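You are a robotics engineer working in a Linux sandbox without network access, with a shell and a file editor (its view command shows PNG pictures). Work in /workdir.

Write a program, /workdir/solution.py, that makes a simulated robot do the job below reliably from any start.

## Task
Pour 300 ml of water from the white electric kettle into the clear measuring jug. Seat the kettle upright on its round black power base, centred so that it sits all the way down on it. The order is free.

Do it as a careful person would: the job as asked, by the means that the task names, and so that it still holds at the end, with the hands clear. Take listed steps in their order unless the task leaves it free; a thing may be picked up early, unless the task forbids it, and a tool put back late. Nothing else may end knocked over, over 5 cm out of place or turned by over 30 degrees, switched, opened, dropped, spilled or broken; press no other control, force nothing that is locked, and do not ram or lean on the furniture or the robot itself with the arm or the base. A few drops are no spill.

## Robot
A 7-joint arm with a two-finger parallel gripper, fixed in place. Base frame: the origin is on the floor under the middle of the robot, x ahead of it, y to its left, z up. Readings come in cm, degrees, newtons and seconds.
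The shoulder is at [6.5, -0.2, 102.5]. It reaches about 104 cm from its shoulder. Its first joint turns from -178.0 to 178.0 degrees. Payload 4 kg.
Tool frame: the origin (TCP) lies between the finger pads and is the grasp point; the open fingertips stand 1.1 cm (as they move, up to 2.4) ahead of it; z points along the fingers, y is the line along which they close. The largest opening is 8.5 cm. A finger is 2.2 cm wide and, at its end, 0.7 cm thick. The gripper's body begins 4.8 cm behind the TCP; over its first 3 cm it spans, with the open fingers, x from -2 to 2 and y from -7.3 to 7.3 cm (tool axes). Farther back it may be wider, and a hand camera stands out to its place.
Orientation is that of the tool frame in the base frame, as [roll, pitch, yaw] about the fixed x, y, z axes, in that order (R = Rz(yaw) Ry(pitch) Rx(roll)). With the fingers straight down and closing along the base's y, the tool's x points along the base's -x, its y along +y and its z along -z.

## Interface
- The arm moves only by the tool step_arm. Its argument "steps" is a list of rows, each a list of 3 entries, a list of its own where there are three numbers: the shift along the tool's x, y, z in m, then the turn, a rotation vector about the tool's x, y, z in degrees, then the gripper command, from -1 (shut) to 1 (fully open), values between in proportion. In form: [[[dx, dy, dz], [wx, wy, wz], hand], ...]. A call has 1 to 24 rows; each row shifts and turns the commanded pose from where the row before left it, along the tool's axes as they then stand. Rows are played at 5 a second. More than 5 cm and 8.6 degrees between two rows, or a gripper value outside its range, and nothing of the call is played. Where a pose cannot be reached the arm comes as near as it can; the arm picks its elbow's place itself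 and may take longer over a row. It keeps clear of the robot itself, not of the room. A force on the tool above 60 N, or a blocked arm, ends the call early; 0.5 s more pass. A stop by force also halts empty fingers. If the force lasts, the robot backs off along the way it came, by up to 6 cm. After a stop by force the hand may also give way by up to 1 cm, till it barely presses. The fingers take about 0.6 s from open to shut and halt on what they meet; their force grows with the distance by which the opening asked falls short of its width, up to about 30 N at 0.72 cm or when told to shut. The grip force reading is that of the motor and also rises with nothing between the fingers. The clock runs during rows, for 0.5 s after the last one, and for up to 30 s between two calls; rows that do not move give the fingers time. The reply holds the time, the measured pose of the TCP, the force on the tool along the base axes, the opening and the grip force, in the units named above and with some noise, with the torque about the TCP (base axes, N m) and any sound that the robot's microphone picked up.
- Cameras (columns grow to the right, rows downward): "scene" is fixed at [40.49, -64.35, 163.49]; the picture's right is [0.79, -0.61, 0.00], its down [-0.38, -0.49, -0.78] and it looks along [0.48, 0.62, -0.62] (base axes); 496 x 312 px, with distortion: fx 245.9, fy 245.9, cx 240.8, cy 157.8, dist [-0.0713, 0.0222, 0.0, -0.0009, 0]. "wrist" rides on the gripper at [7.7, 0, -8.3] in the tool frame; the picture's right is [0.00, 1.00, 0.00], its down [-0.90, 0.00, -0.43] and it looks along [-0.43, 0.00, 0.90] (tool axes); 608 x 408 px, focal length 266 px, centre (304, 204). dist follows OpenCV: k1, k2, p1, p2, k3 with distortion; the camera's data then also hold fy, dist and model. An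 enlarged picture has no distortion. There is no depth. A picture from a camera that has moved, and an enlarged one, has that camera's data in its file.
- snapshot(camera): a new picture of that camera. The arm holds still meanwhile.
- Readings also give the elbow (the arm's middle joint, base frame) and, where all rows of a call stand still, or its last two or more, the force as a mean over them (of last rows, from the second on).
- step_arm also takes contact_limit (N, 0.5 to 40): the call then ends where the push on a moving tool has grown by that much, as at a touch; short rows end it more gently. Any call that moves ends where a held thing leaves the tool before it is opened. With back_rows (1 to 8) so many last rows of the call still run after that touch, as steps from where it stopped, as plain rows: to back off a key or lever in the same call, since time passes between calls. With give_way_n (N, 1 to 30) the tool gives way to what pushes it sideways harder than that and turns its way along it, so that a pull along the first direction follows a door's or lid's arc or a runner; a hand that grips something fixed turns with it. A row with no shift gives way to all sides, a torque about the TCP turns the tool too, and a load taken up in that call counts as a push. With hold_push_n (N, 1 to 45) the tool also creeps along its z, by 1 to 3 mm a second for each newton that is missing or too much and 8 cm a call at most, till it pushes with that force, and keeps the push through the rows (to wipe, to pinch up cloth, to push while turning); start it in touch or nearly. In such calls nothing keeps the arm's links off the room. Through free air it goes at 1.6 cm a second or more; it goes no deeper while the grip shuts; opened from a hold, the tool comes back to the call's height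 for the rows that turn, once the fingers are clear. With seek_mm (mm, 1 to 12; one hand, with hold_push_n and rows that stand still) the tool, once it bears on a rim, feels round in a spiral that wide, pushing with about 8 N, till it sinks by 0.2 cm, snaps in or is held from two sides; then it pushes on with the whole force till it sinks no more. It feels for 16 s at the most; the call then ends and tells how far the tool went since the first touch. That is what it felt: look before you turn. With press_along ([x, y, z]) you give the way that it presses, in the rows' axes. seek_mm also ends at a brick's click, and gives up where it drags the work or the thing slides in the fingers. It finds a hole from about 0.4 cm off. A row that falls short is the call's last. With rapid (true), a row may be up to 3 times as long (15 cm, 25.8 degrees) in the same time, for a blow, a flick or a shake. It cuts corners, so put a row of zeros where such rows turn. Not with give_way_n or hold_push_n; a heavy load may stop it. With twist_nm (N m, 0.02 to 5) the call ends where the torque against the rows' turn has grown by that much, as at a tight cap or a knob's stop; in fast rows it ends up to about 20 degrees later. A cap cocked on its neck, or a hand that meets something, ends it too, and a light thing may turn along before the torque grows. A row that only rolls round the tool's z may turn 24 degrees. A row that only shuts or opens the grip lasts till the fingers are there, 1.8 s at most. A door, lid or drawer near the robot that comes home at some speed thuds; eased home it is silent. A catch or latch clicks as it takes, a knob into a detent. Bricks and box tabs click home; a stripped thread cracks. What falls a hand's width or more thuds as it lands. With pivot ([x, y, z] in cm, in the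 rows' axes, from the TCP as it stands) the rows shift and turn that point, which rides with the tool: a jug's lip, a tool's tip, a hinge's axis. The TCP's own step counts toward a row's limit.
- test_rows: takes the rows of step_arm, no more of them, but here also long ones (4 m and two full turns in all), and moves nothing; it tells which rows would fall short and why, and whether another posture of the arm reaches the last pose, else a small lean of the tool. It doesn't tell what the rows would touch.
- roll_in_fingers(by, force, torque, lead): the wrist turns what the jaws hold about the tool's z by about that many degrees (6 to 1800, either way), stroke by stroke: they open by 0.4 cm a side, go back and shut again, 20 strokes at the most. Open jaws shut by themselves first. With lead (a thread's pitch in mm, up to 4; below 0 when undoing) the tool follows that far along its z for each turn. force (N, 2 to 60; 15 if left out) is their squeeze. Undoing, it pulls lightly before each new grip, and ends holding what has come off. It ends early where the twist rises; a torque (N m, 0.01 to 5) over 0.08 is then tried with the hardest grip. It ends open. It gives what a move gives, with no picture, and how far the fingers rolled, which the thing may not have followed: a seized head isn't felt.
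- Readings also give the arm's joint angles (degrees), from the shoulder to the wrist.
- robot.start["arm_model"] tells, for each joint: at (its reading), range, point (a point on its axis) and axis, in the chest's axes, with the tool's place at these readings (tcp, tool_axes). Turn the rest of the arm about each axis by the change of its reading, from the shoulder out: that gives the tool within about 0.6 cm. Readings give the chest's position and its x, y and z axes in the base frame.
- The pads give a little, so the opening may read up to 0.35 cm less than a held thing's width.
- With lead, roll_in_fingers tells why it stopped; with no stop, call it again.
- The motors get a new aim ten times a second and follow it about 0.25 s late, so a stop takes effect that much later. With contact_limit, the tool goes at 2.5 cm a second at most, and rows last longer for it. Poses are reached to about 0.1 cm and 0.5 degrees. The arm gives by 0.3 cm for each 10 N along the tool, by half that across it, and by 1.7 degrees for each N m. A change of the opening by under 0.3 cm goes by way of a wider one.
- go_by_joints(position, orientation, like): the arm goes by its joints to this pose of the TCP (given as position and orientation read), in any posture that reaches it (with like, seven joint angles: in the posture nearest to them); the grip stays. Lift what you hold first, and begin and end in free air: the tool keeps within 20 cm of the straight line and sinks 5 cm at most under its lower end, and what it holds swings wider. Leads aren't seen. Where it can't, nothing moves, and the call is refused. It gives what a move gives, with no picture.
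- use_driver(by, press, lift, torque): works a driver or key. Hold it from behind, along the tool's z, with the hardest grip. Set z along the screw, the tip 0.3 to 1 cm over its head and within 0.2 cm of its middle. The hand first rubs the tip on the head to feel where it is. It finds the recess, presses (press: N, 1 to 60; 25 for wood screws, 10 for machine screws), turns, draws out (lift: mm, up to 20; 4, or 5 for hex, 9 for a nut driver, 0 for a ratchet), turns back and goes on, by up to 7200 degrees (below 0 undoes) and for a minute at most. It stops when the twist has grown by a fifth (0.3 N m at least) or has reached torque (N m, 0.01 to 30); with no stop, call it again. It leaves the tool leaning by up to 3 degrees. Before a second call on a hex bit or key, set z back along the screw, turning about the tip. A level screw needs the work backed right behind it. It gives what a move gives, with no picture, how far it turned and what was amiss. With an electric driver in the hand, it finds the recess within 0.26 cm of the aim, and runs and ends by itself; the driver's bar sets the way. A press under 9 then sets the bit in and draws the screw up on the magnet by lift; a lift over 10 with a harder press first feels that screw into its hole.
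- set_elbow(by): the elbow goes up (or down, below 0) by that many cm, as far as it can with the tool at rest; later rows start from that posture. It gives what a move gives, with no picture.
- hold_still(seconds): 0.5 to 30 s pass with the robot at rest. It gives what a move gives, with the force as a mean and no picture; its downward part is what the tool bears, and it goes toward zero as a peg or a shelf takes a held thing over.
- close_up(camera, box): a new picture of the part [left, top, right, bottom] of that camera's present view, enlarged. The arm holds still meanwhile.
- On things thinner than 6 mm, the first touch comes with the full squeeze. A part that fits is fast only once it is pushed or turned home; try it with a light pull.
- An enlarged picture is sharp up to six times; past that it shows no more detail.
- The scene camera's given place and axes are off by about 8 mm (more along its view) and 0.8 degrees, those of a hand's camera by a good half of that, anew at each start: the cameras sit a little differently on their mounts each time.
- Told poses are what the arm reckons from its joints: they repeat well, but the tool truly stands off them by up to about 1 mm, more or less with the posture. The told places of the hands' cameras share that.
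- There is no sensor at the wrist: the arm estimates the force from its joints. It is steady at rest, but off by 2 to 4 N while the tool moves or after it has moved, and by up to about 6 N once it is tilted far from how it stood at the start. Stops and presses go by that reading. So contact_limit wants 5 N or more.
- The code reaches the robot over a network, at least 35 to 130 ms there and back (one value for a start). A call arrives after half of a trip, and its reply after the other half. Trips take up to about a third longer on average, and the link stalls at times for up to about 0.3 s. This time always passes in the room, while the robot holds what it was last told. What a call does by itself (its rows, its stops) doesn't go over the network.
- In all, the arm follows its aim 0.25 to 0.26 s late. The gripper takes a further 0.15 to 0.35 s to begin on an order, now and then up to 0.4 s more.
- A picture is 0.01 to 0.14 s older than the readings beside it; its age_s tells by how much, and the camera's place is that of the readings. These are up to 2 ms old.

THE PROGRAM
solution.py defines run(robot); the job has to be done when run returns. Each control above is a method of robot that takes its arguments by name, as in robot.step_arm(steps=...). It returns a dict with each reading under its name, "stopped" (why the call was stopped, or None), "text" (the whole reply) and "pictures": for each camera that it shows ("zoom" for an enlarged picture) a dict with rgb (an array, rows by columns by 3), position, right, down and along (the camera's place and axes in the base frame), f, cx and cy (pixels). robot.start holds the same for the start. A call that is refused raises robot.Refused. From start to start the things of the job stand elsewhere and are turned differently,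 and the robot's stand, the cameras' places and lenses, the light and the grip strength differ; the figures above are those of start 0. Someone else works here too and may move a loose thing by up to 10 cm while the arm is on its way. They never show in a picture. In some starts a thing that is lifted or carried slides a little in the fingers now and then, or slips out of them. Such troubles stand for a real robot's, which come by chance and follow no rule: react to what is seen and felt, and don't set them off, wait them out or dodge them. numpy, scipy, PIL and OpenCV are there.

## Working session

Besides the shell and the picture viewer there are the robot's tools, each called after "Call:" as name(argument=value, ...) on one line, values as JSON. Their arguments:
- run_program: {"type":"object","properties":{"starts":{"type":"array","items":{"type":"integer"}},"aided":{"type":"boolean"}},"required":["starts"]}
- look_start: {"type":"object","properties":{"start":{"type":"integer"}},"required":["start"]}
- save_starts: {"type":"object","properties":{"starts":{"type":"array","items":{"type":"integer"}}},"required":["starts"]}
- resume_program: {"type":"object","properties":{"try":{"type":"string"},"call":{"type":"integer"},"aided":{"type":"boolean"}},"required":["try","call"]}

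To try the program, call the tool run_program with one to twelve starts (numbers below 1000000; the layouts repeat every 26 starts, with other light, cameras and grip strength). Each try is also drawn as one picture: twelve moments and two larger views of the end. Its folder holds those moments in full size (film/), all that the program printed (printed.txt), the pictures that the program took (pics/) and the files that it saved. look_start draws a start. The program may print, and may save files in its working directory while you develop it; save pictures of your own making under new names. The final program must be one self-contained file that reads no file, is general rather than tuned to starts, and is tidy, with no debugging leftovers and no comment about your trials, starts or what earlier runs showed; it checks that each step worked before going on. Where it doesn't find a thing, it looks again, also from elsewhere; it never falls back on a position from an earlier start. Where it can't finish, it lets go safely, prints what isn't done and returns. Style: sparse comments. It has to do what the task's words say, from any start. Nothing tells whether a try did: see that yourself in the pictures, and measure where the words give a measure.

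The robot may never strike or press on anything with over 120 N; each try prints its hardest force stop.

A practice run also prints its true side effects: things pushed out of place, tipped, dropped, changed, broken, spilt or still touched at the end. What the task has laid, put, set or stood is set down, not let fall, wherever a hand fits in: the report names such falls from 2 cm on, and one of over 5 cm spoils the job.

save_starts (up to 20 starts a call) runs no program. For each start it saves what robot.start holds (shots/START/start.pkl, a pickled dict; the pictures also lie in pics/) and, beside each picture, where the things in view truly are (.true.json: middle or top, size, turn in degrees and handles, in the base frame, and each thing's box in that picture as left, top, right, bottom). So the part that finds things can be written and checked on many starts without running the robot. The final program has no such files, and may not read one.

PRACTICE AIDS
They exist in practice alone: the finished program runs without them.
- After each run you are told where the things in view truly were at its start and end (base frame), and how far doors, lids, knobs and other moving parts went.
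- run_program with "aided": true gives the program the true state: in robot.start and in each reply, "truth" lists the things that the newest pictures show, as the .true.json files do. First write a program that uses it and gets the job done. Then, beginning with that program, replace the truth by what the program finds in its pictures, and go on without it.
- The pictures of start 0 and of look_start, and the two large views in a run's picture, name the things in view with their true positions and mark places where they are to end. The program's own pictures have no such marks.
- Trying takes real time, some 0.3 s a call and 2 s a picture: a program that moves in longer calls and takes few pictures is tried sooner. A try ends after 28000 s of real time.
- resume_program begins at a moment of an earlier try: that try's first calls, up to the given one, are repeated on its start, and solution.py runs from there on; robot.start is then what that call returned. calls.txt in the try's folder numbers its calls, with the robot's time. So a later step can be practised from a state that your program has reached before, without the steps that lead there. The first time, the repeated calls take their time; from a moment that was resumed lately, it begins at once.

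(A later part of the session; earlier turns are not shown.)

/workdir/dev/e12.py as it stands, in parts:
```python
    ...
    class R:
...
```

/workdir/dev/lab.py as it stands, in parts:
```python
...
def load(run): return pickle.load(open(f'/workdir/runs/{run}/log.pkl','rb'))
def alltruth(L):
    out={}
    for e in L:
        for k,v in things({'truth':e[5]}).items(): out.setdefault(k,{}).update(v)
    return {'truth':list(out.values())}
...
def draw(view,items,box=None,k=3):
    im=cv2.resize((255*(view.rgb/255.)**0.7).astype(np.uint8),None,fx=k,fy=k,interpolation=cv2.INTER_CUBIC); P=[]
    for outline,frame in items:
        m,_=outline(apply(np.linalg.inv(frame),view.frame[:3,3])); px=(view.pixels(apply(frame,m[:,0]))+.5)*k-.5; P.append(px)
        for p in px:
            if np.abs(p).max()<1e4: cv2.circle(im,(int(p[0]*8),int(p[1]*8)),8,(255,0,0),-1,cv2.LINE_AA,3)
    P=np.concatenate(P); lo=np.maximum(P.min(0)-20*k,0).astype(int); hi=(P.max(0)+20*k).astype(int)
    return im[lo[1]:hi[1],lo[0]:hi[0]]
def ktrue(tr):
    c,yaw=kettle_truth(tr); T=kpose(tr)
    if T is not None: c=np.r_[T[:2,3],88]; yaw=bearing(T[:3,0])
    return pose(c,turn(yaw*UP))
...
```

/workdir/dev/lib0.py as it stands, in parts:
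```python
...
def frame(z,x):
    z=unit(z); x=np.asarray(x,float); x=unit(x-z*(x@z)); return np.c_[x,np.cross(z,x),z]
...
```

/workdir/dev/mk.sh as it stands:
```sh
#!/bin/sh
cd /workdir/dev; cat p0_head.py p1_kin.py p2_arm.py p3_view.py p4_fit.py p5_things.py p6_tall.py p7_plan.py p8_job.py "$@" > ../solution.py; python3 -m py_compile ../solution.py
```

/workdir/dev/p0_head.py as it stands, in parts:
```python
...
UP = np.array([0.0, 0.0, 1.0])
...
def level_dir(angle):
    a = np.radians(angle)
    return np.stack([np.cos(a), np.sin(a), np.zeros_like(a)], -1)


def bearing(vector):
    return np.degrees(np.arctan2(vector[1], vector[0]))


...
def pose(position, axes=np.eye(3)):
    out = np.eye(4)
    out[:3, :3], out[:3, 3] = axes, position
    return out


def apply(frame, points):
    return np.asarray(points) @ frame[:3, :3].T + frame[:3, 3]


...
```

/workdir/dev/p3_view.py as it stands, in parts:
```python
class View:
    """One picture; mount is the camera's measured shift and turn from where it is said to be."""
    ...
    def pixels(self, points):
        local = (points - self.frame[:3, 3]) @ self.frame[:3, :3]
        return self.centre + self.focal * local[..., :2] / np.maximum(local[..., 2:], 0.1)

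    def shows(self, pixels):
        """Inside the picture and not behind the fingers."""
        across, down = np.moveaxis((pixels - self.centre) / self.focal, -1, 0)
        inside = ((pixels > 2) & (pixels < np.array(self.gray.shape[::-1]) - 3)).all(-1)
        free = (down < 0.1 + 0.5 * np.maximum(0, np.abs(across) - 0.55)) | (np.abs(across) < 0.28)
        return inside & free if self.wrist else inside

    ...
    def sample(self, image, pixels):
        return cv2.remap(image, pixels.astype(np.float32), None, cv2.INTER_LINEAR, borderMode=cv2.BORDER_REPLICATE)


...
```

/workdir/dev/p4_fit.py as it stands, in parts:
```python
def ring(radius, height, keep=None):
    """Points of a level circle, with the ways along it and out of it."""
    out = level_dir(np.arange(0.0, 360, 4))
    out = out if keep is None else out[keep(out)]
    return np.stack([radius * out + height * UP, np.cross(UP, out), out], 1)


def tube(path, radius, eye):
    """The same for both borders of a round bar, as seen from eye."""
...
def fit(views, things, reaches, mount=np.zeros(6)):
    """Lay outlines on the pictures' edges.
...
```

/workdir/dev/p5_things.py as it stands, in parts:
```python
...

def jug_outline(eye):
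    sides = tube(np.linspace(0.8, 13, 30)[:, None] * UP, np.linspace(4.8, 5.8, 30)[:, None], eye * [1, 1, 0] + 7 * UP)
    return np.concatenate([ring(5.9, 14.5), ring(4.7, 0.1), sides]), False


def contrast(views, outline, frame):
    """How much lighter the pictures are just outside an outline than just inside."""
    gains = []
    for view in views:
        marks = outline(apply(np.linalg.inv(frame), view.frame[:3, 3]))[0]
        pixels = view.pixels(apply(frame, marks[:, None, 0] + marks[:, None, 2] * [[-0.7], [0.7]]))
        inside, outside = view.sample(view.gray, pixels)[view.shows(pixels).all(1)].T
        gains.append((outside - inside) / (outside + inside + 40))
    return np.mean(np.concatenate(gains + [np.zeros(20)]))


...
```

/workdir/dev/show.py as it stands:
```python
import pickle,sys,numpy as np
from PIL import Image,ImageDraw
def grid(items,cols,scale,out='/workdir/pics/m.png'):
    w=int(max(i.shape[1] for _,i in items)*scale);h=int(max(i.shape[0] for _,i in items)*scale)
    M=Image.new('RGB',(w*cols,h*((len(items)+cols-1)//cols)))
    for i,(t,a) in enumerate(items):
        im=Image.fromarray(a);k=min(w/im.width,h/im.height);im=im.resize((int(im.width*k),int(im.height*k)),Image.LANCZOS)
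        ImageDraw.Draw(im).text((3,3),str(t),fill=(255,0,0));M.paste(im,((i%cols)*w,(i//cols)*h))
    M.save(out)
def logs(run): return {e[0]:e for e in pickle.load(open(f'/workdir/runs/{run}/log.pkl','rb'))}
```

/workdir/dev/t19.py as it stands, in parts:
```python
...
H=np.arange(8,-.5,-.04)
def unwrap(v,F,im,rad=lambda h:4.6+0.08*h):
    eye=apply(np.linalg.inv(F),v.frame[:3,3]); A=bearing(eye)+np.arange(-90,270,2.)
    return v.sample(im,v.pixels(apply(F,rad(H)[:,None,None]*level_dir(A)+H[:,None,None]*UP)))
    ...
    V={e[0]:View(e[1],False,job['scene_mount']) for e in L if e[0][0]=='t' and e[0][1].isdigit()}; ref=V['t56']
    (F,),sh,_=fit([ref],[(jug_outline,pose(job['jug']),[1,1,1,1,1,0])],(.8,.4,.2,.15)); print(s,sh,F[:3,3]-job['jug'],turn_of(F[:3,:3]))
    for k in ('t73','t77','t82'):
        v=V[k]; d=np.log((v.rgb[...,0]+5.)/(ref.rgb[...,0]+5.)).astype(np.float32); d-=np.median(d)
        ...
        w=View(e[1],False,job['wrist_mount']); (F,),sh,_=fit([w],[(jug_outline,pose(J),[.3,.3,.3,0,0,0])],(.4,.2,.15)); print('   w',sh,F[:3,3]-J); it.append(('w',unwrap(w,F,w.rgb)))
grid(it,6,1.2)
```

View /workdir/pics/m.png

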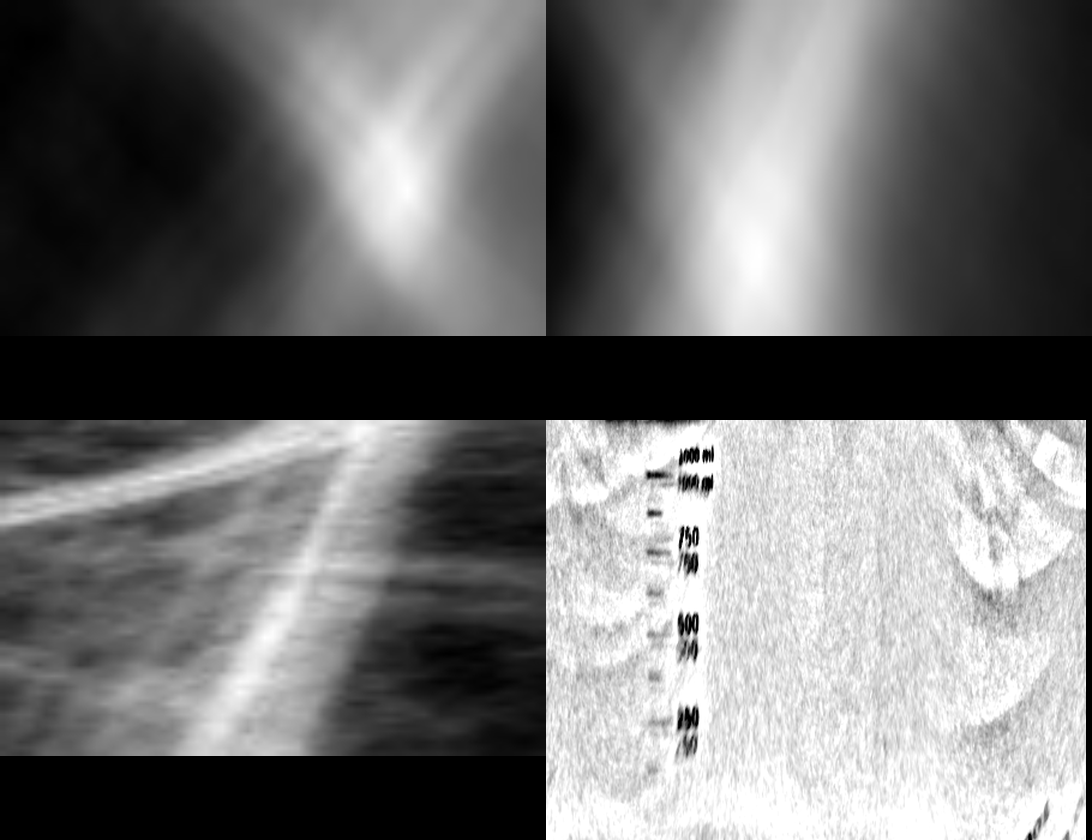

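```bash
cd /workdir/dev; for s in 1 4; do grep -n "close_up" ../runs/020_start$s/calls.txt | cut -d: -f2 | tr '\n' ';'; echo; done
cat > ../solution.py <<'E'
def run(robot):
    robot.step_arm(steps=[[[0.008,0,0.02],[0,0,0],1]]*8)
    robot.step_arm(steps=[[[0,0,0],[0,0,-4],1]]*18)
    r=robot.hold_still(seconds=6); print(r['orientation'],r['position'])
E
```

```text
64 95.8 s close_up;68 102.0 s close_up;72 108.5 s close_up;77 116.0 s close_up;81 122.4 s close_up;85 129.1 s close_up;87 134.6 s close_up;108 172.0 s close_up;112 174.4 s close_up;
48 60.1 s close_up;52 66.3 s close_up;56 72.8 s close_up;61 80.3 s close_up;65 86.8 s close_up;69 93.0 s close_up;71 98.5 s close_up;90 133.9 s close_up;95 149.6 s close_up;
```

Call:
resume_program(try="020_start4", call=69)

```text
start 4: the program ran to its end; ended at 104 s after 3 calls; force stops 0; side effects: kettle tipped; spilled 277 ml or g; kettle is still touched; something was spilt; picture: runs/021_start4/film.png
truly, at the start (base frame, cm): electric kettle middle [29.4, 39.0, 97.8], turned -88.0 degrees; measuring jug middle [31.0, 3.7, 95.2], turned -57.0 degrees; kettle base top [71.3, 14.3, 89.7], turned -96.0 degrees; kettle lid middle [29.4, 41.8, 107.9], turned to -0.0 degrees (shut 0.0, open 82.0); kettle switch middle [19.9, 36.2, 90.2], turned to -0.0 degrees (shut 0.0, open 14.0)
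truly, at the end (base frame, cm): electric kettle middle [53.3, -9.8, 122.1], turned 114.0 degrees; measuring jug middle [31.0, 3.7, 95.2], turned -57.0 degrees; kettle base top [71.3, 14.3, 89.7], turned -96.0 degrees; kettle lid middle [50.9, -3.5, 114.0], turned to 0.6 degrees (shut 0.0, open 82.0); kitchen scale tare button middle [57.9, -13.0, 89.9], slid to -0.0 (shut 0.0, open 0.2); teapot lid middle [69.4, -27.5, 100.9], turned 0.0 degrees; lid middle [84.0, -14.0, 104.7], turned -90.0 degrees; kitchen scale middle [66.5, -7.5, 88.9], turned -90.0 degrees; dish cloth middle [40.9, -21.3, 89.4], its own corners [[38.8, -17.6, 88.1], [35.0, -23.3, 88.1], [48.1, -28.5, 88.1], [50.4, -9.9, 88.1]], 30% lying open; teapot middle [69.0, -27.5, 93.9], turned 0.0 degrees
truly, parts that move: kettle lid turns from 0 (shut) to 82 (open) degrees: -0 at the start, -0 to 0.6 on the way, 0.6 at the end; kettle switch turns from 0 (shut) to 14 (open) degrees: -0 at the start, -0 to -0 on the way, -0 at the end; top drawer slides from 0 (shut) to 475 (open) mm: 0 at the start, 0 to 0 on the way, 0 at the end; second drawer slides from 0 (shut) to 475 (open) mm: 0 at the start, 0 to 0 on the way, 0 at the end; kitchen scale tare button slides from 0 (shut) to 2 (open) mm: -0 at the start, -0 to -0 on the way, -0 at the end
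[92.2, -37.7, 110.4] [53.0, -5.27, 125.87]
```

Call:
resume_program(try="020_start4", call=52)

```text
start 4: the program ran to its end; ended at 77 s after 3 calls; force stops 0; side effects: kettle tipped; spilled 499 ml or g; kettle is still touched; something was spilt; picture: runs/022_start4/film.png
truly, at the start (base frame, cm): electric kettle middle [29.4, 39.0, 97.8], turned -88.0 degrees; measuring jug middle [31.0, 3.7, 95.2], turned -57.0 degrees; kettle base top [71.3, 14.3, 89.7], turned -96.0 degrees; kettle lid middle [29.4, 41.8, 107.9], turned to -0.0 degrees (shut 0.0, open 82.0); kettle switch middle [19.9, 36.2, 90.2], turned to -0.0 degrees (shut 0.0, open 14.0)
truly, at the end (base frame, cm): electric kettle middle [54.4, -12.5, 121.6], turned 114.0 degrees; measuring jug middle [31.0, 3.7, 95.2], turned -57.0 degrees; kettle base top [71.3, 14.3, 89.7], turned -96.0 degrees; kettle lid middle [51.2, -4.6, 115.4], turned to 0.4 degrees (shut 0.0, open 82.0); teapot lid middle [69.4, -27.5, 100.9], turned 0.0 degrees; kitchen scale tare button middle [57.9, -13.0, 89.9], slid to -0.0 (shut 0.0, open 0.2); lid middle [84.0, -14.0, 104.7], turned -90.0 degrees; kitchen scale middle [66.5, -7.5, 88.9], turned -90.0 degrees; teapot middle [69.0, -27.5, 93.9], turned 0.0 degrees; dish cloth middle [40.9, -21.3, 89.4], its own corners [[38.8, -17.6, 88.1], [35.0, -23.3, 88.1], [48.1, -28.5, 88.1], [50.4, -9.9, 88.1]], 30% lying open; glass storage jar middle [84.0, -14.0, 96.2], turned -90.0 degrees
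truly, parts that move: kettle lid turns from 0 (shut) to 82 (open) degrees: -0 at the start, -0 to 0.4 on the way, 0.4 at the end; kettle switch turns from 0 (shut) to 14 (open) degrees: -0 at the start, -0 to -0 on the way, -0 at the end; top drawer slides from 0 (shut) to 475 (open) mm: 0 at the start, 0 to 0 on the way, 0 at the end; second drawer slides from 0 (shut) to 475 (open) mm: 0 at the start, 0 to 0 on the way, 0 at the end; kitchen scale tare button slides from 0 (shut) to 2 (open) mm: -0 at the start, -0 to -0 on the way, -0 at the end
[93.0, -52.4, 110.5] [54.45, -8.96, 126.33]
```

```bash
cd /workdir/dev; python3 - <<'E'
s=open('p5_things.py').read()
a=s.index('def jug_outline'); b=s.index('def contrast(')
s=s[:a]+'''def jug_outline(eye):
    heights = np.linspace(0.8, 13, 30)[:, None]
    sides = tube(heights * UP, 4.9 + 0.072 * heights, eye * [1, 1, 0] + 7 * UP)
    return np.concatenate([ring(5.92, 14.35), ring(4.85, 0.1), sides]), False


'''+s[b:]
open('p5_things.py','w').write(s)
E
sed -i 's/rad=lambda h:4.6+0.08\*h/rad=lambda h:4.68+0.072*h/; s/\[1,1,1,1,1,0\]/[1,1,.5,.3,.3,0]/' t19.py
python3 - <<'E'
s=open('/workdir/dev/t19.py').read()
s=s.replace("    for k in ('t73','t77','t82'):","    it.append(('',cv2.resize(draw(V['t82'],[(jug_outline,F)],k=2),(300,330))))\n    for k in ('t82',):")
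s=s.replace("grid(it,6,1.2)","it=[(t,cv2.resize(a,(300,330))) for t,a in it]; grid(it,5,.9)")
open('/workdir/dev/t19.py','w').write(s)
E
python3 t19.py
```

```text
0 [np.float64(0.9086034942526541)] [ 0.14 -1.07  1.12] [-0.86 -0.21  0.  ]
   w [np.float64(0.6146259865303731)] [-0.21  0.03  0.01]
   w [np.float64(0.7533973059193655)] [ 0.16 -0.06 -0.06]
1 [np.float64(0.847941555422866)] [-0.34  0.86  1.03] [0.67 0.25 0.  ]
   w [np.float64(0.5080274101733172)] [-0.11  0.   -0.13]
   w [np.float64(0.47450584538002727)] [ 0.09  0.   -0.18]
4 [np.float64(0.7929383800732149)] [0.31 0.39 1.23] [0.07 0.26 0.  ]
   w [np.float64(0.5719431856361168)] [0.17 0.17 0.55]
   w [np.float64(0.4403447931732874)] [ 0.03  0.08 -0.09]
23 [np.float64(0.8599219738942459)] [ 0.05 -0.16  0.41] [-0.55 -0.    0.  ]
   w [np.float64(0.4614452089016863)] [-0.06 -0.05 -0.01]
   w [np.float64(0.437446056065223)] [-0.03 -0.06 -0.02]
```

View /workdir/pics/m.png

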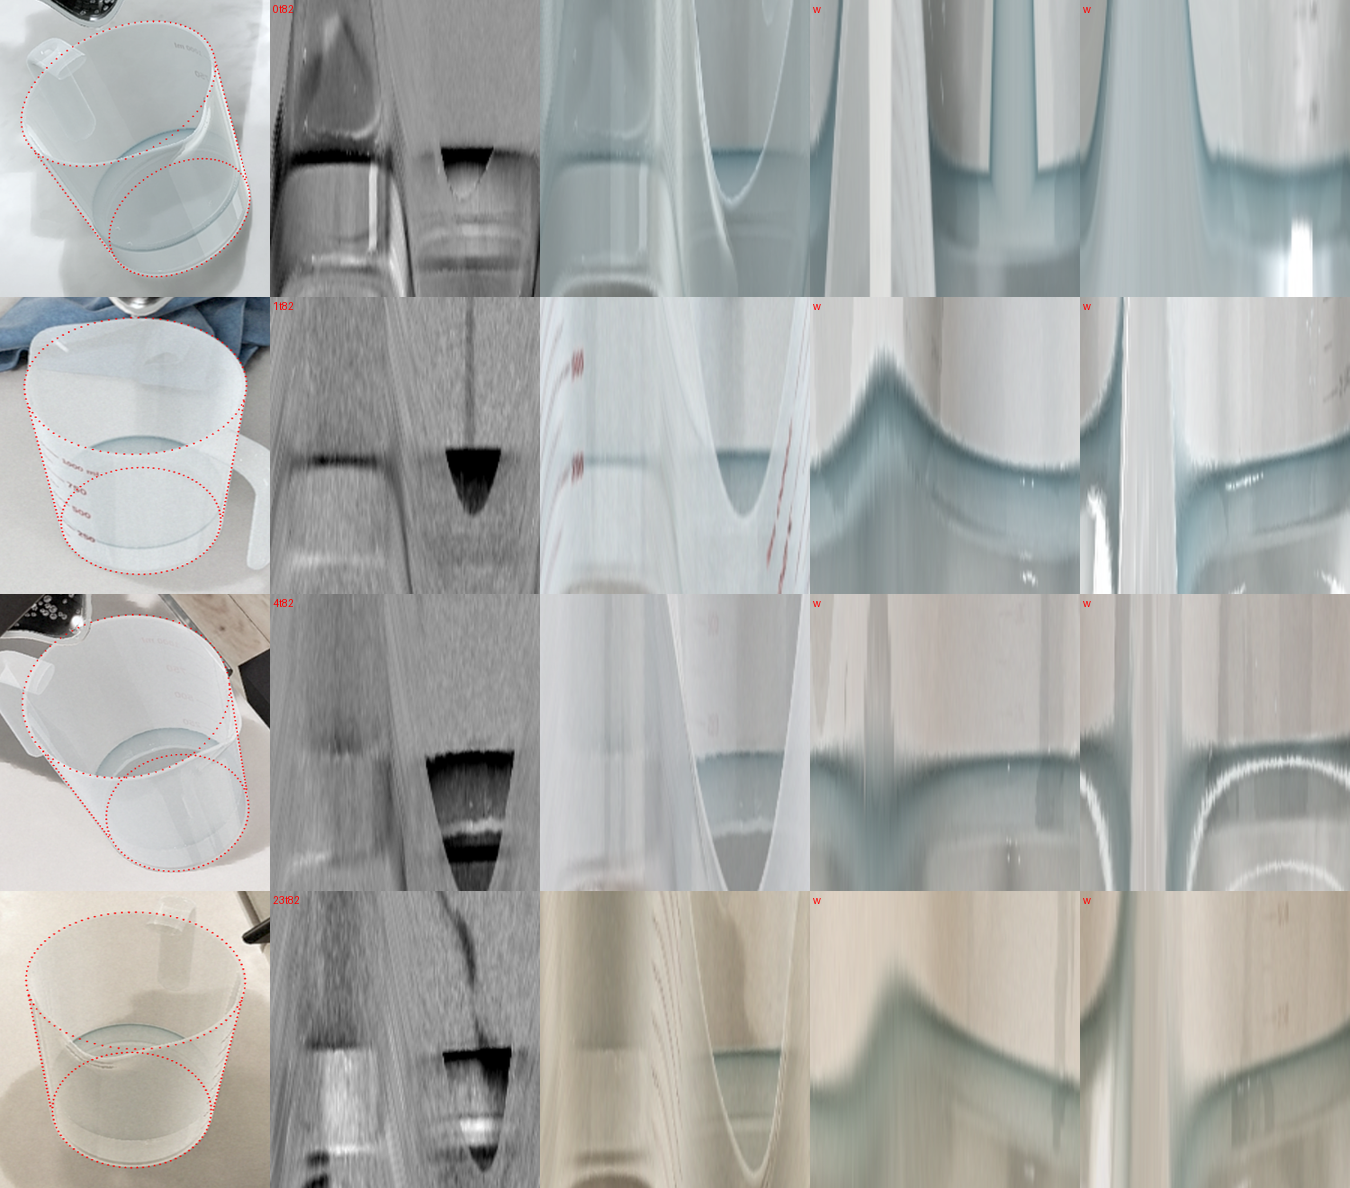

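```bash
cd /workdir/dev; cat > t21.py <<'E'
exec(open('lab.py').read()); import sys
from PIL import Image,ImageDraw
H=np.arange(0.3,8,.03)
def prof(v,F,sig,clip,d=.12):
    eye=apply(np.linalg.inv(F),v.frame[:3,3]); out=level_dir(bearing(eye)+np.arange(0,360,2.))
    P=lambda dr:v.pixels(apply(F,(4.7+.072*H+dr)[:,None,None]*out+H[:,None,None]*UP))
    g=cv2.GaussianBlur(sig.astype(np.float32),(0,0),1); s=v.sample(g,P(d))-v.sample(g,P(-d))
    s=np.clip(cv2.blur(s,(5,1)),-clip,clip); return s[:,np.r_[0:30,150:180]].mean(1),s[:,60:120].mean(1)
it=[]
for run in sys.argv[1:]:
    L=load(run); job=pickle.load(open(f'../runs/{run}/job.pkl','rb'))
    V=[(e[0],View(e[1],False,job['scene_mount'])) for e in L if e[0][0]=='t' and e[0][1].isdigit()]; ref=V[0][1]
    (F,),sh,_=fit([ref],[(jug_outline,pose(job['jug']),[.5,.5,.3,.3,.3,0])],(.8,.4,.2,.15))
    for k,v in V[1:]:
        d=np.log((v.rgb+8.)/(ref.rgb+8.)); im=Image.new('RGB',(260,200),'white'); D=ImageDraw.Draw(im)
        for sig,clip,y0 in ((d[...,0],.06,70),(d[...,0]-d[...,2],.03,170)):
            n,f=prof(v,F,sig,clip)
            for p,c in ((n,'blue'),(f,'red')): D.line([(i,y0-70*x/clip) for i,x in enumerate(p)],fill=c)
        for h in range(1,8): D.line([((h-.3)/.03,190),((h-.3)/.03,200)],fill='black')
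        it.append((run[9:]+k,np.array(im)))
grid(it,5,1)
E
python3 t21.py 020_start0 020_start1 020_start4 020_start23
```

```text
(no output)
```

View /workdir/pics/m.png

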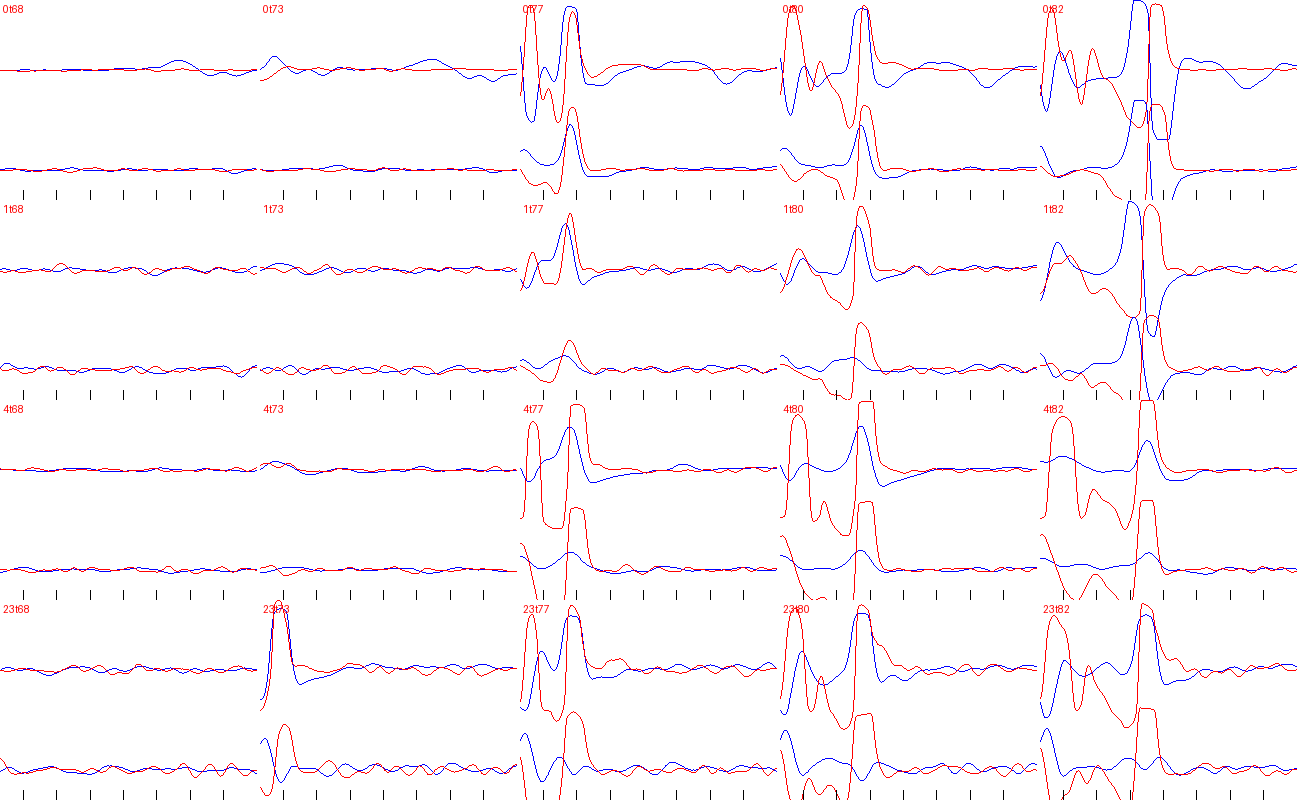

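```bash
cd /workdir/dev; python3 - <<'E'
exec(open('lab.py').read()); it=[]
for s in (0,1,4):
    L=load('020_start%d'%s); job=pickle.load(open(f'../runs/020_start{s}/job.pkl','rb'))
    for e in L:
        if e[0] in('t80','t82','wide'):
            v=View(e[1],False,job['scene_mount']); p=v.pixels(job['jug']+np.r_[ring(6,0)[:,0],ring(6,5)[:,0]]); lo=p.min(0).astype(int); hi=p.max(0).astype(int)
            a=v.rgb[lo[1]:hi[1],lo[0]:hi[0]].astype(float); l,h=np.percentile(a,(1,99)); it.append((f'{s}{e[0]}',cv2.resize(np.clip((a-l)/(h-l)*255,0,255).astype(np.uint8),(400,340),interpolation=cv2.INTER_CUBIC)))
grid(it,3,1)
E
```

```text
(no output)
```

View /workdir/pics/m.png

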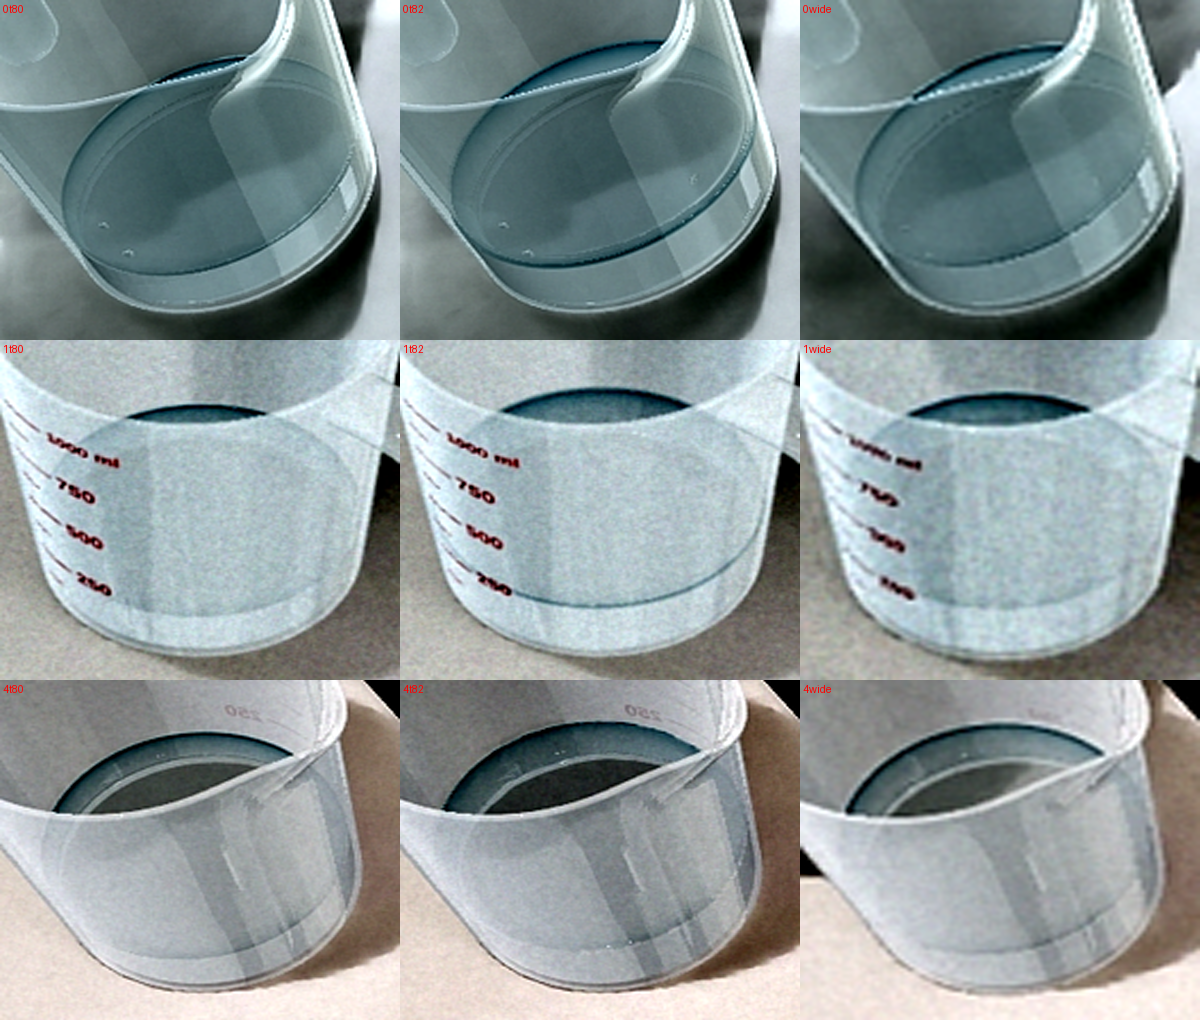

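```bash
cd /workdir/dev; python3 - <<'E'
exec(open('lab.py').read()); it=[]
for s in (1,4,23):
    L=load('020_start%d'%s)
    for t in ('held','base','seated'):
        e=[e for e in L if e[0]==t][0]; it.append((f'{s}{t}',e[1]['rgb']))
grid(it,3,.75)
E
```

```text
(no output)
```

View /workdir/pics/m.png

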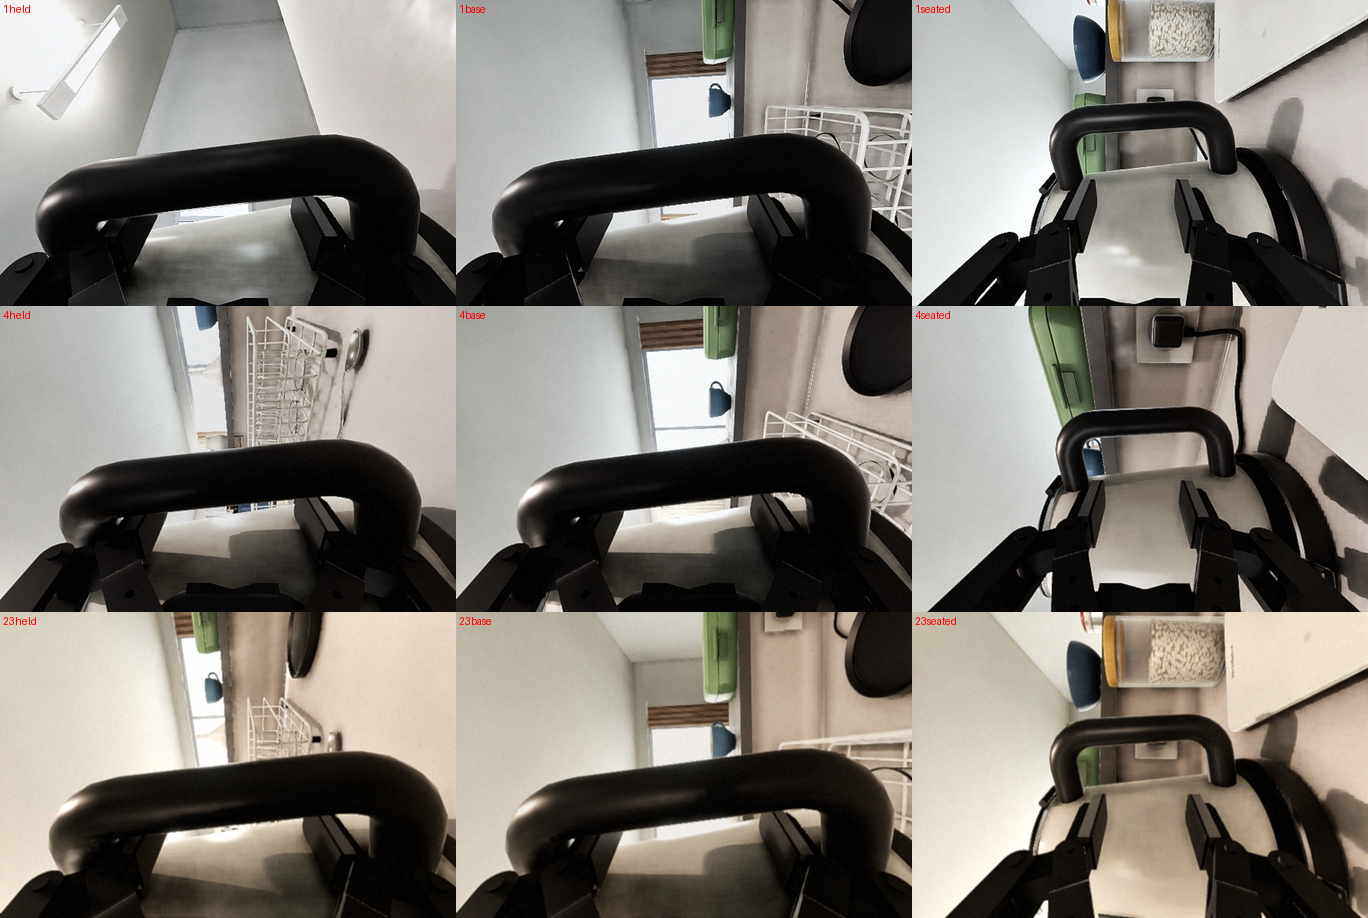

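```bash
cd /workdir/dev; for s in 0 1 4 23; do echo $s $(awk '{if($4=="go_by_joints"||$4=="set_elbow") printf "%s:%s(%.0fs) ", $1,$4,$2-p; p=$2}' ../runs/020_start$s/calls.txt); done; python3 - <<'E'
exec(open('lab.py').read())
for s in (0,1,4,23):
    L=load('020_start%d'%s); print(s,[(e[0],np.round(e[4]).astype(int).tolist()) for e in L[12:] if e[0] in('turn','hook')][-3:])
M=pickle.load(open('mounts.pkl','rb')); R=np.arange(7,8.4,.04); Z=np.arange(.6,2.6,.04); acc=0
for run in M:
    L=load(run)
    if run[:3]=='018': L=L[:2]
    T=ktrue(alltruth(L))
    for e in L:
        if 'dist' in e[1] or e[0] in('pre2','pre3'): continue
        v=View(e[1],True,M[run]); eye=apply(np.linalg.inv(T),v.frame[:3,3])
        if not 14<np.hypot(*eye[:2])<45: continue
        o=level_dir(bearing(eye)+np.arange(-50,51,4.)); P=(R[None,:,None,None]*o+Z[:,None,None,None]*UP).reshape(len(Z),-1,3)
        a=v.pixels(apply(T,P+.15*UP)); b=v.pixels(apply(T,P-.15*UP)); A,B=v.sample(v.gray,a),v.sample(v.gray,b)
        acc=acc+((A-B)/(A.max()+20)*v.shows(a)).reshape(len(Z),len(R),-1).mean(2)
k=np.unravel_index(acc.argmax(),acc.shape); print(R[k[1]],Z[k[0]], [(round(R[i],2),round(Z[acc[:,i].argmax()],2),round(acc[:,i].max(),1)) for i in range(10,30,3)])
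E
```

```text
0 87:set_elbow(1s)
1 52:go_by_joints(16s) 90:set_elbow(1s) 110:go_by_joints(2s)
4 93:go_by_joints(11s)
23 54:set_elbow(1s) 64:set_elbow(1s)
0 [('turn', [50, 15, 1, 60, 0, 104, 42]), ('hook', [89, 3, -14, 104, -121, -92, 160]), ('hook', [99, 49, -14, 129, -107, -101, 89])]
1 [('turn', [48, 21, 16, 53, -6, 107, -16]), ('hook', [-4, 20, 2, 81, 124, -104, -158]), ('hook', [-12, 53, -3, 101, 116, -100, -114])]
4 [('hook', [59, 9, -56, 101, -119, -102, -26]), ('hook', [105, 50, -13, 126, -110, -101, -88])]
23 [('turn', [147, -25, 142, 51, 16, 108, -142]), ('hook', [64, 1, 30, 105, -120, -80, -14]), ('hook', [54, 48, 16, 132, -98, -78, -87])]
7.800000000000001 1.2800000000000007 [(np.float64(7.4), np.float64(0.6), np.float32(2.1)), (np.float64(7.52), np.float64(0.6), np.float32(3.2)), (np.float64(7.64), np.float64(0.88), np.float32(3.9)), (np.float64(7.76), np.float64(1.2), np.float32(4.4)), (np.float64(7.88), np.float64(1.52), np.float32(4.4)), (np.float64(8.0), np.float64(1.84), np.float32(3.7)), (np.float64(8.12), np.float64(2.16), np.float32(2.6))]
```

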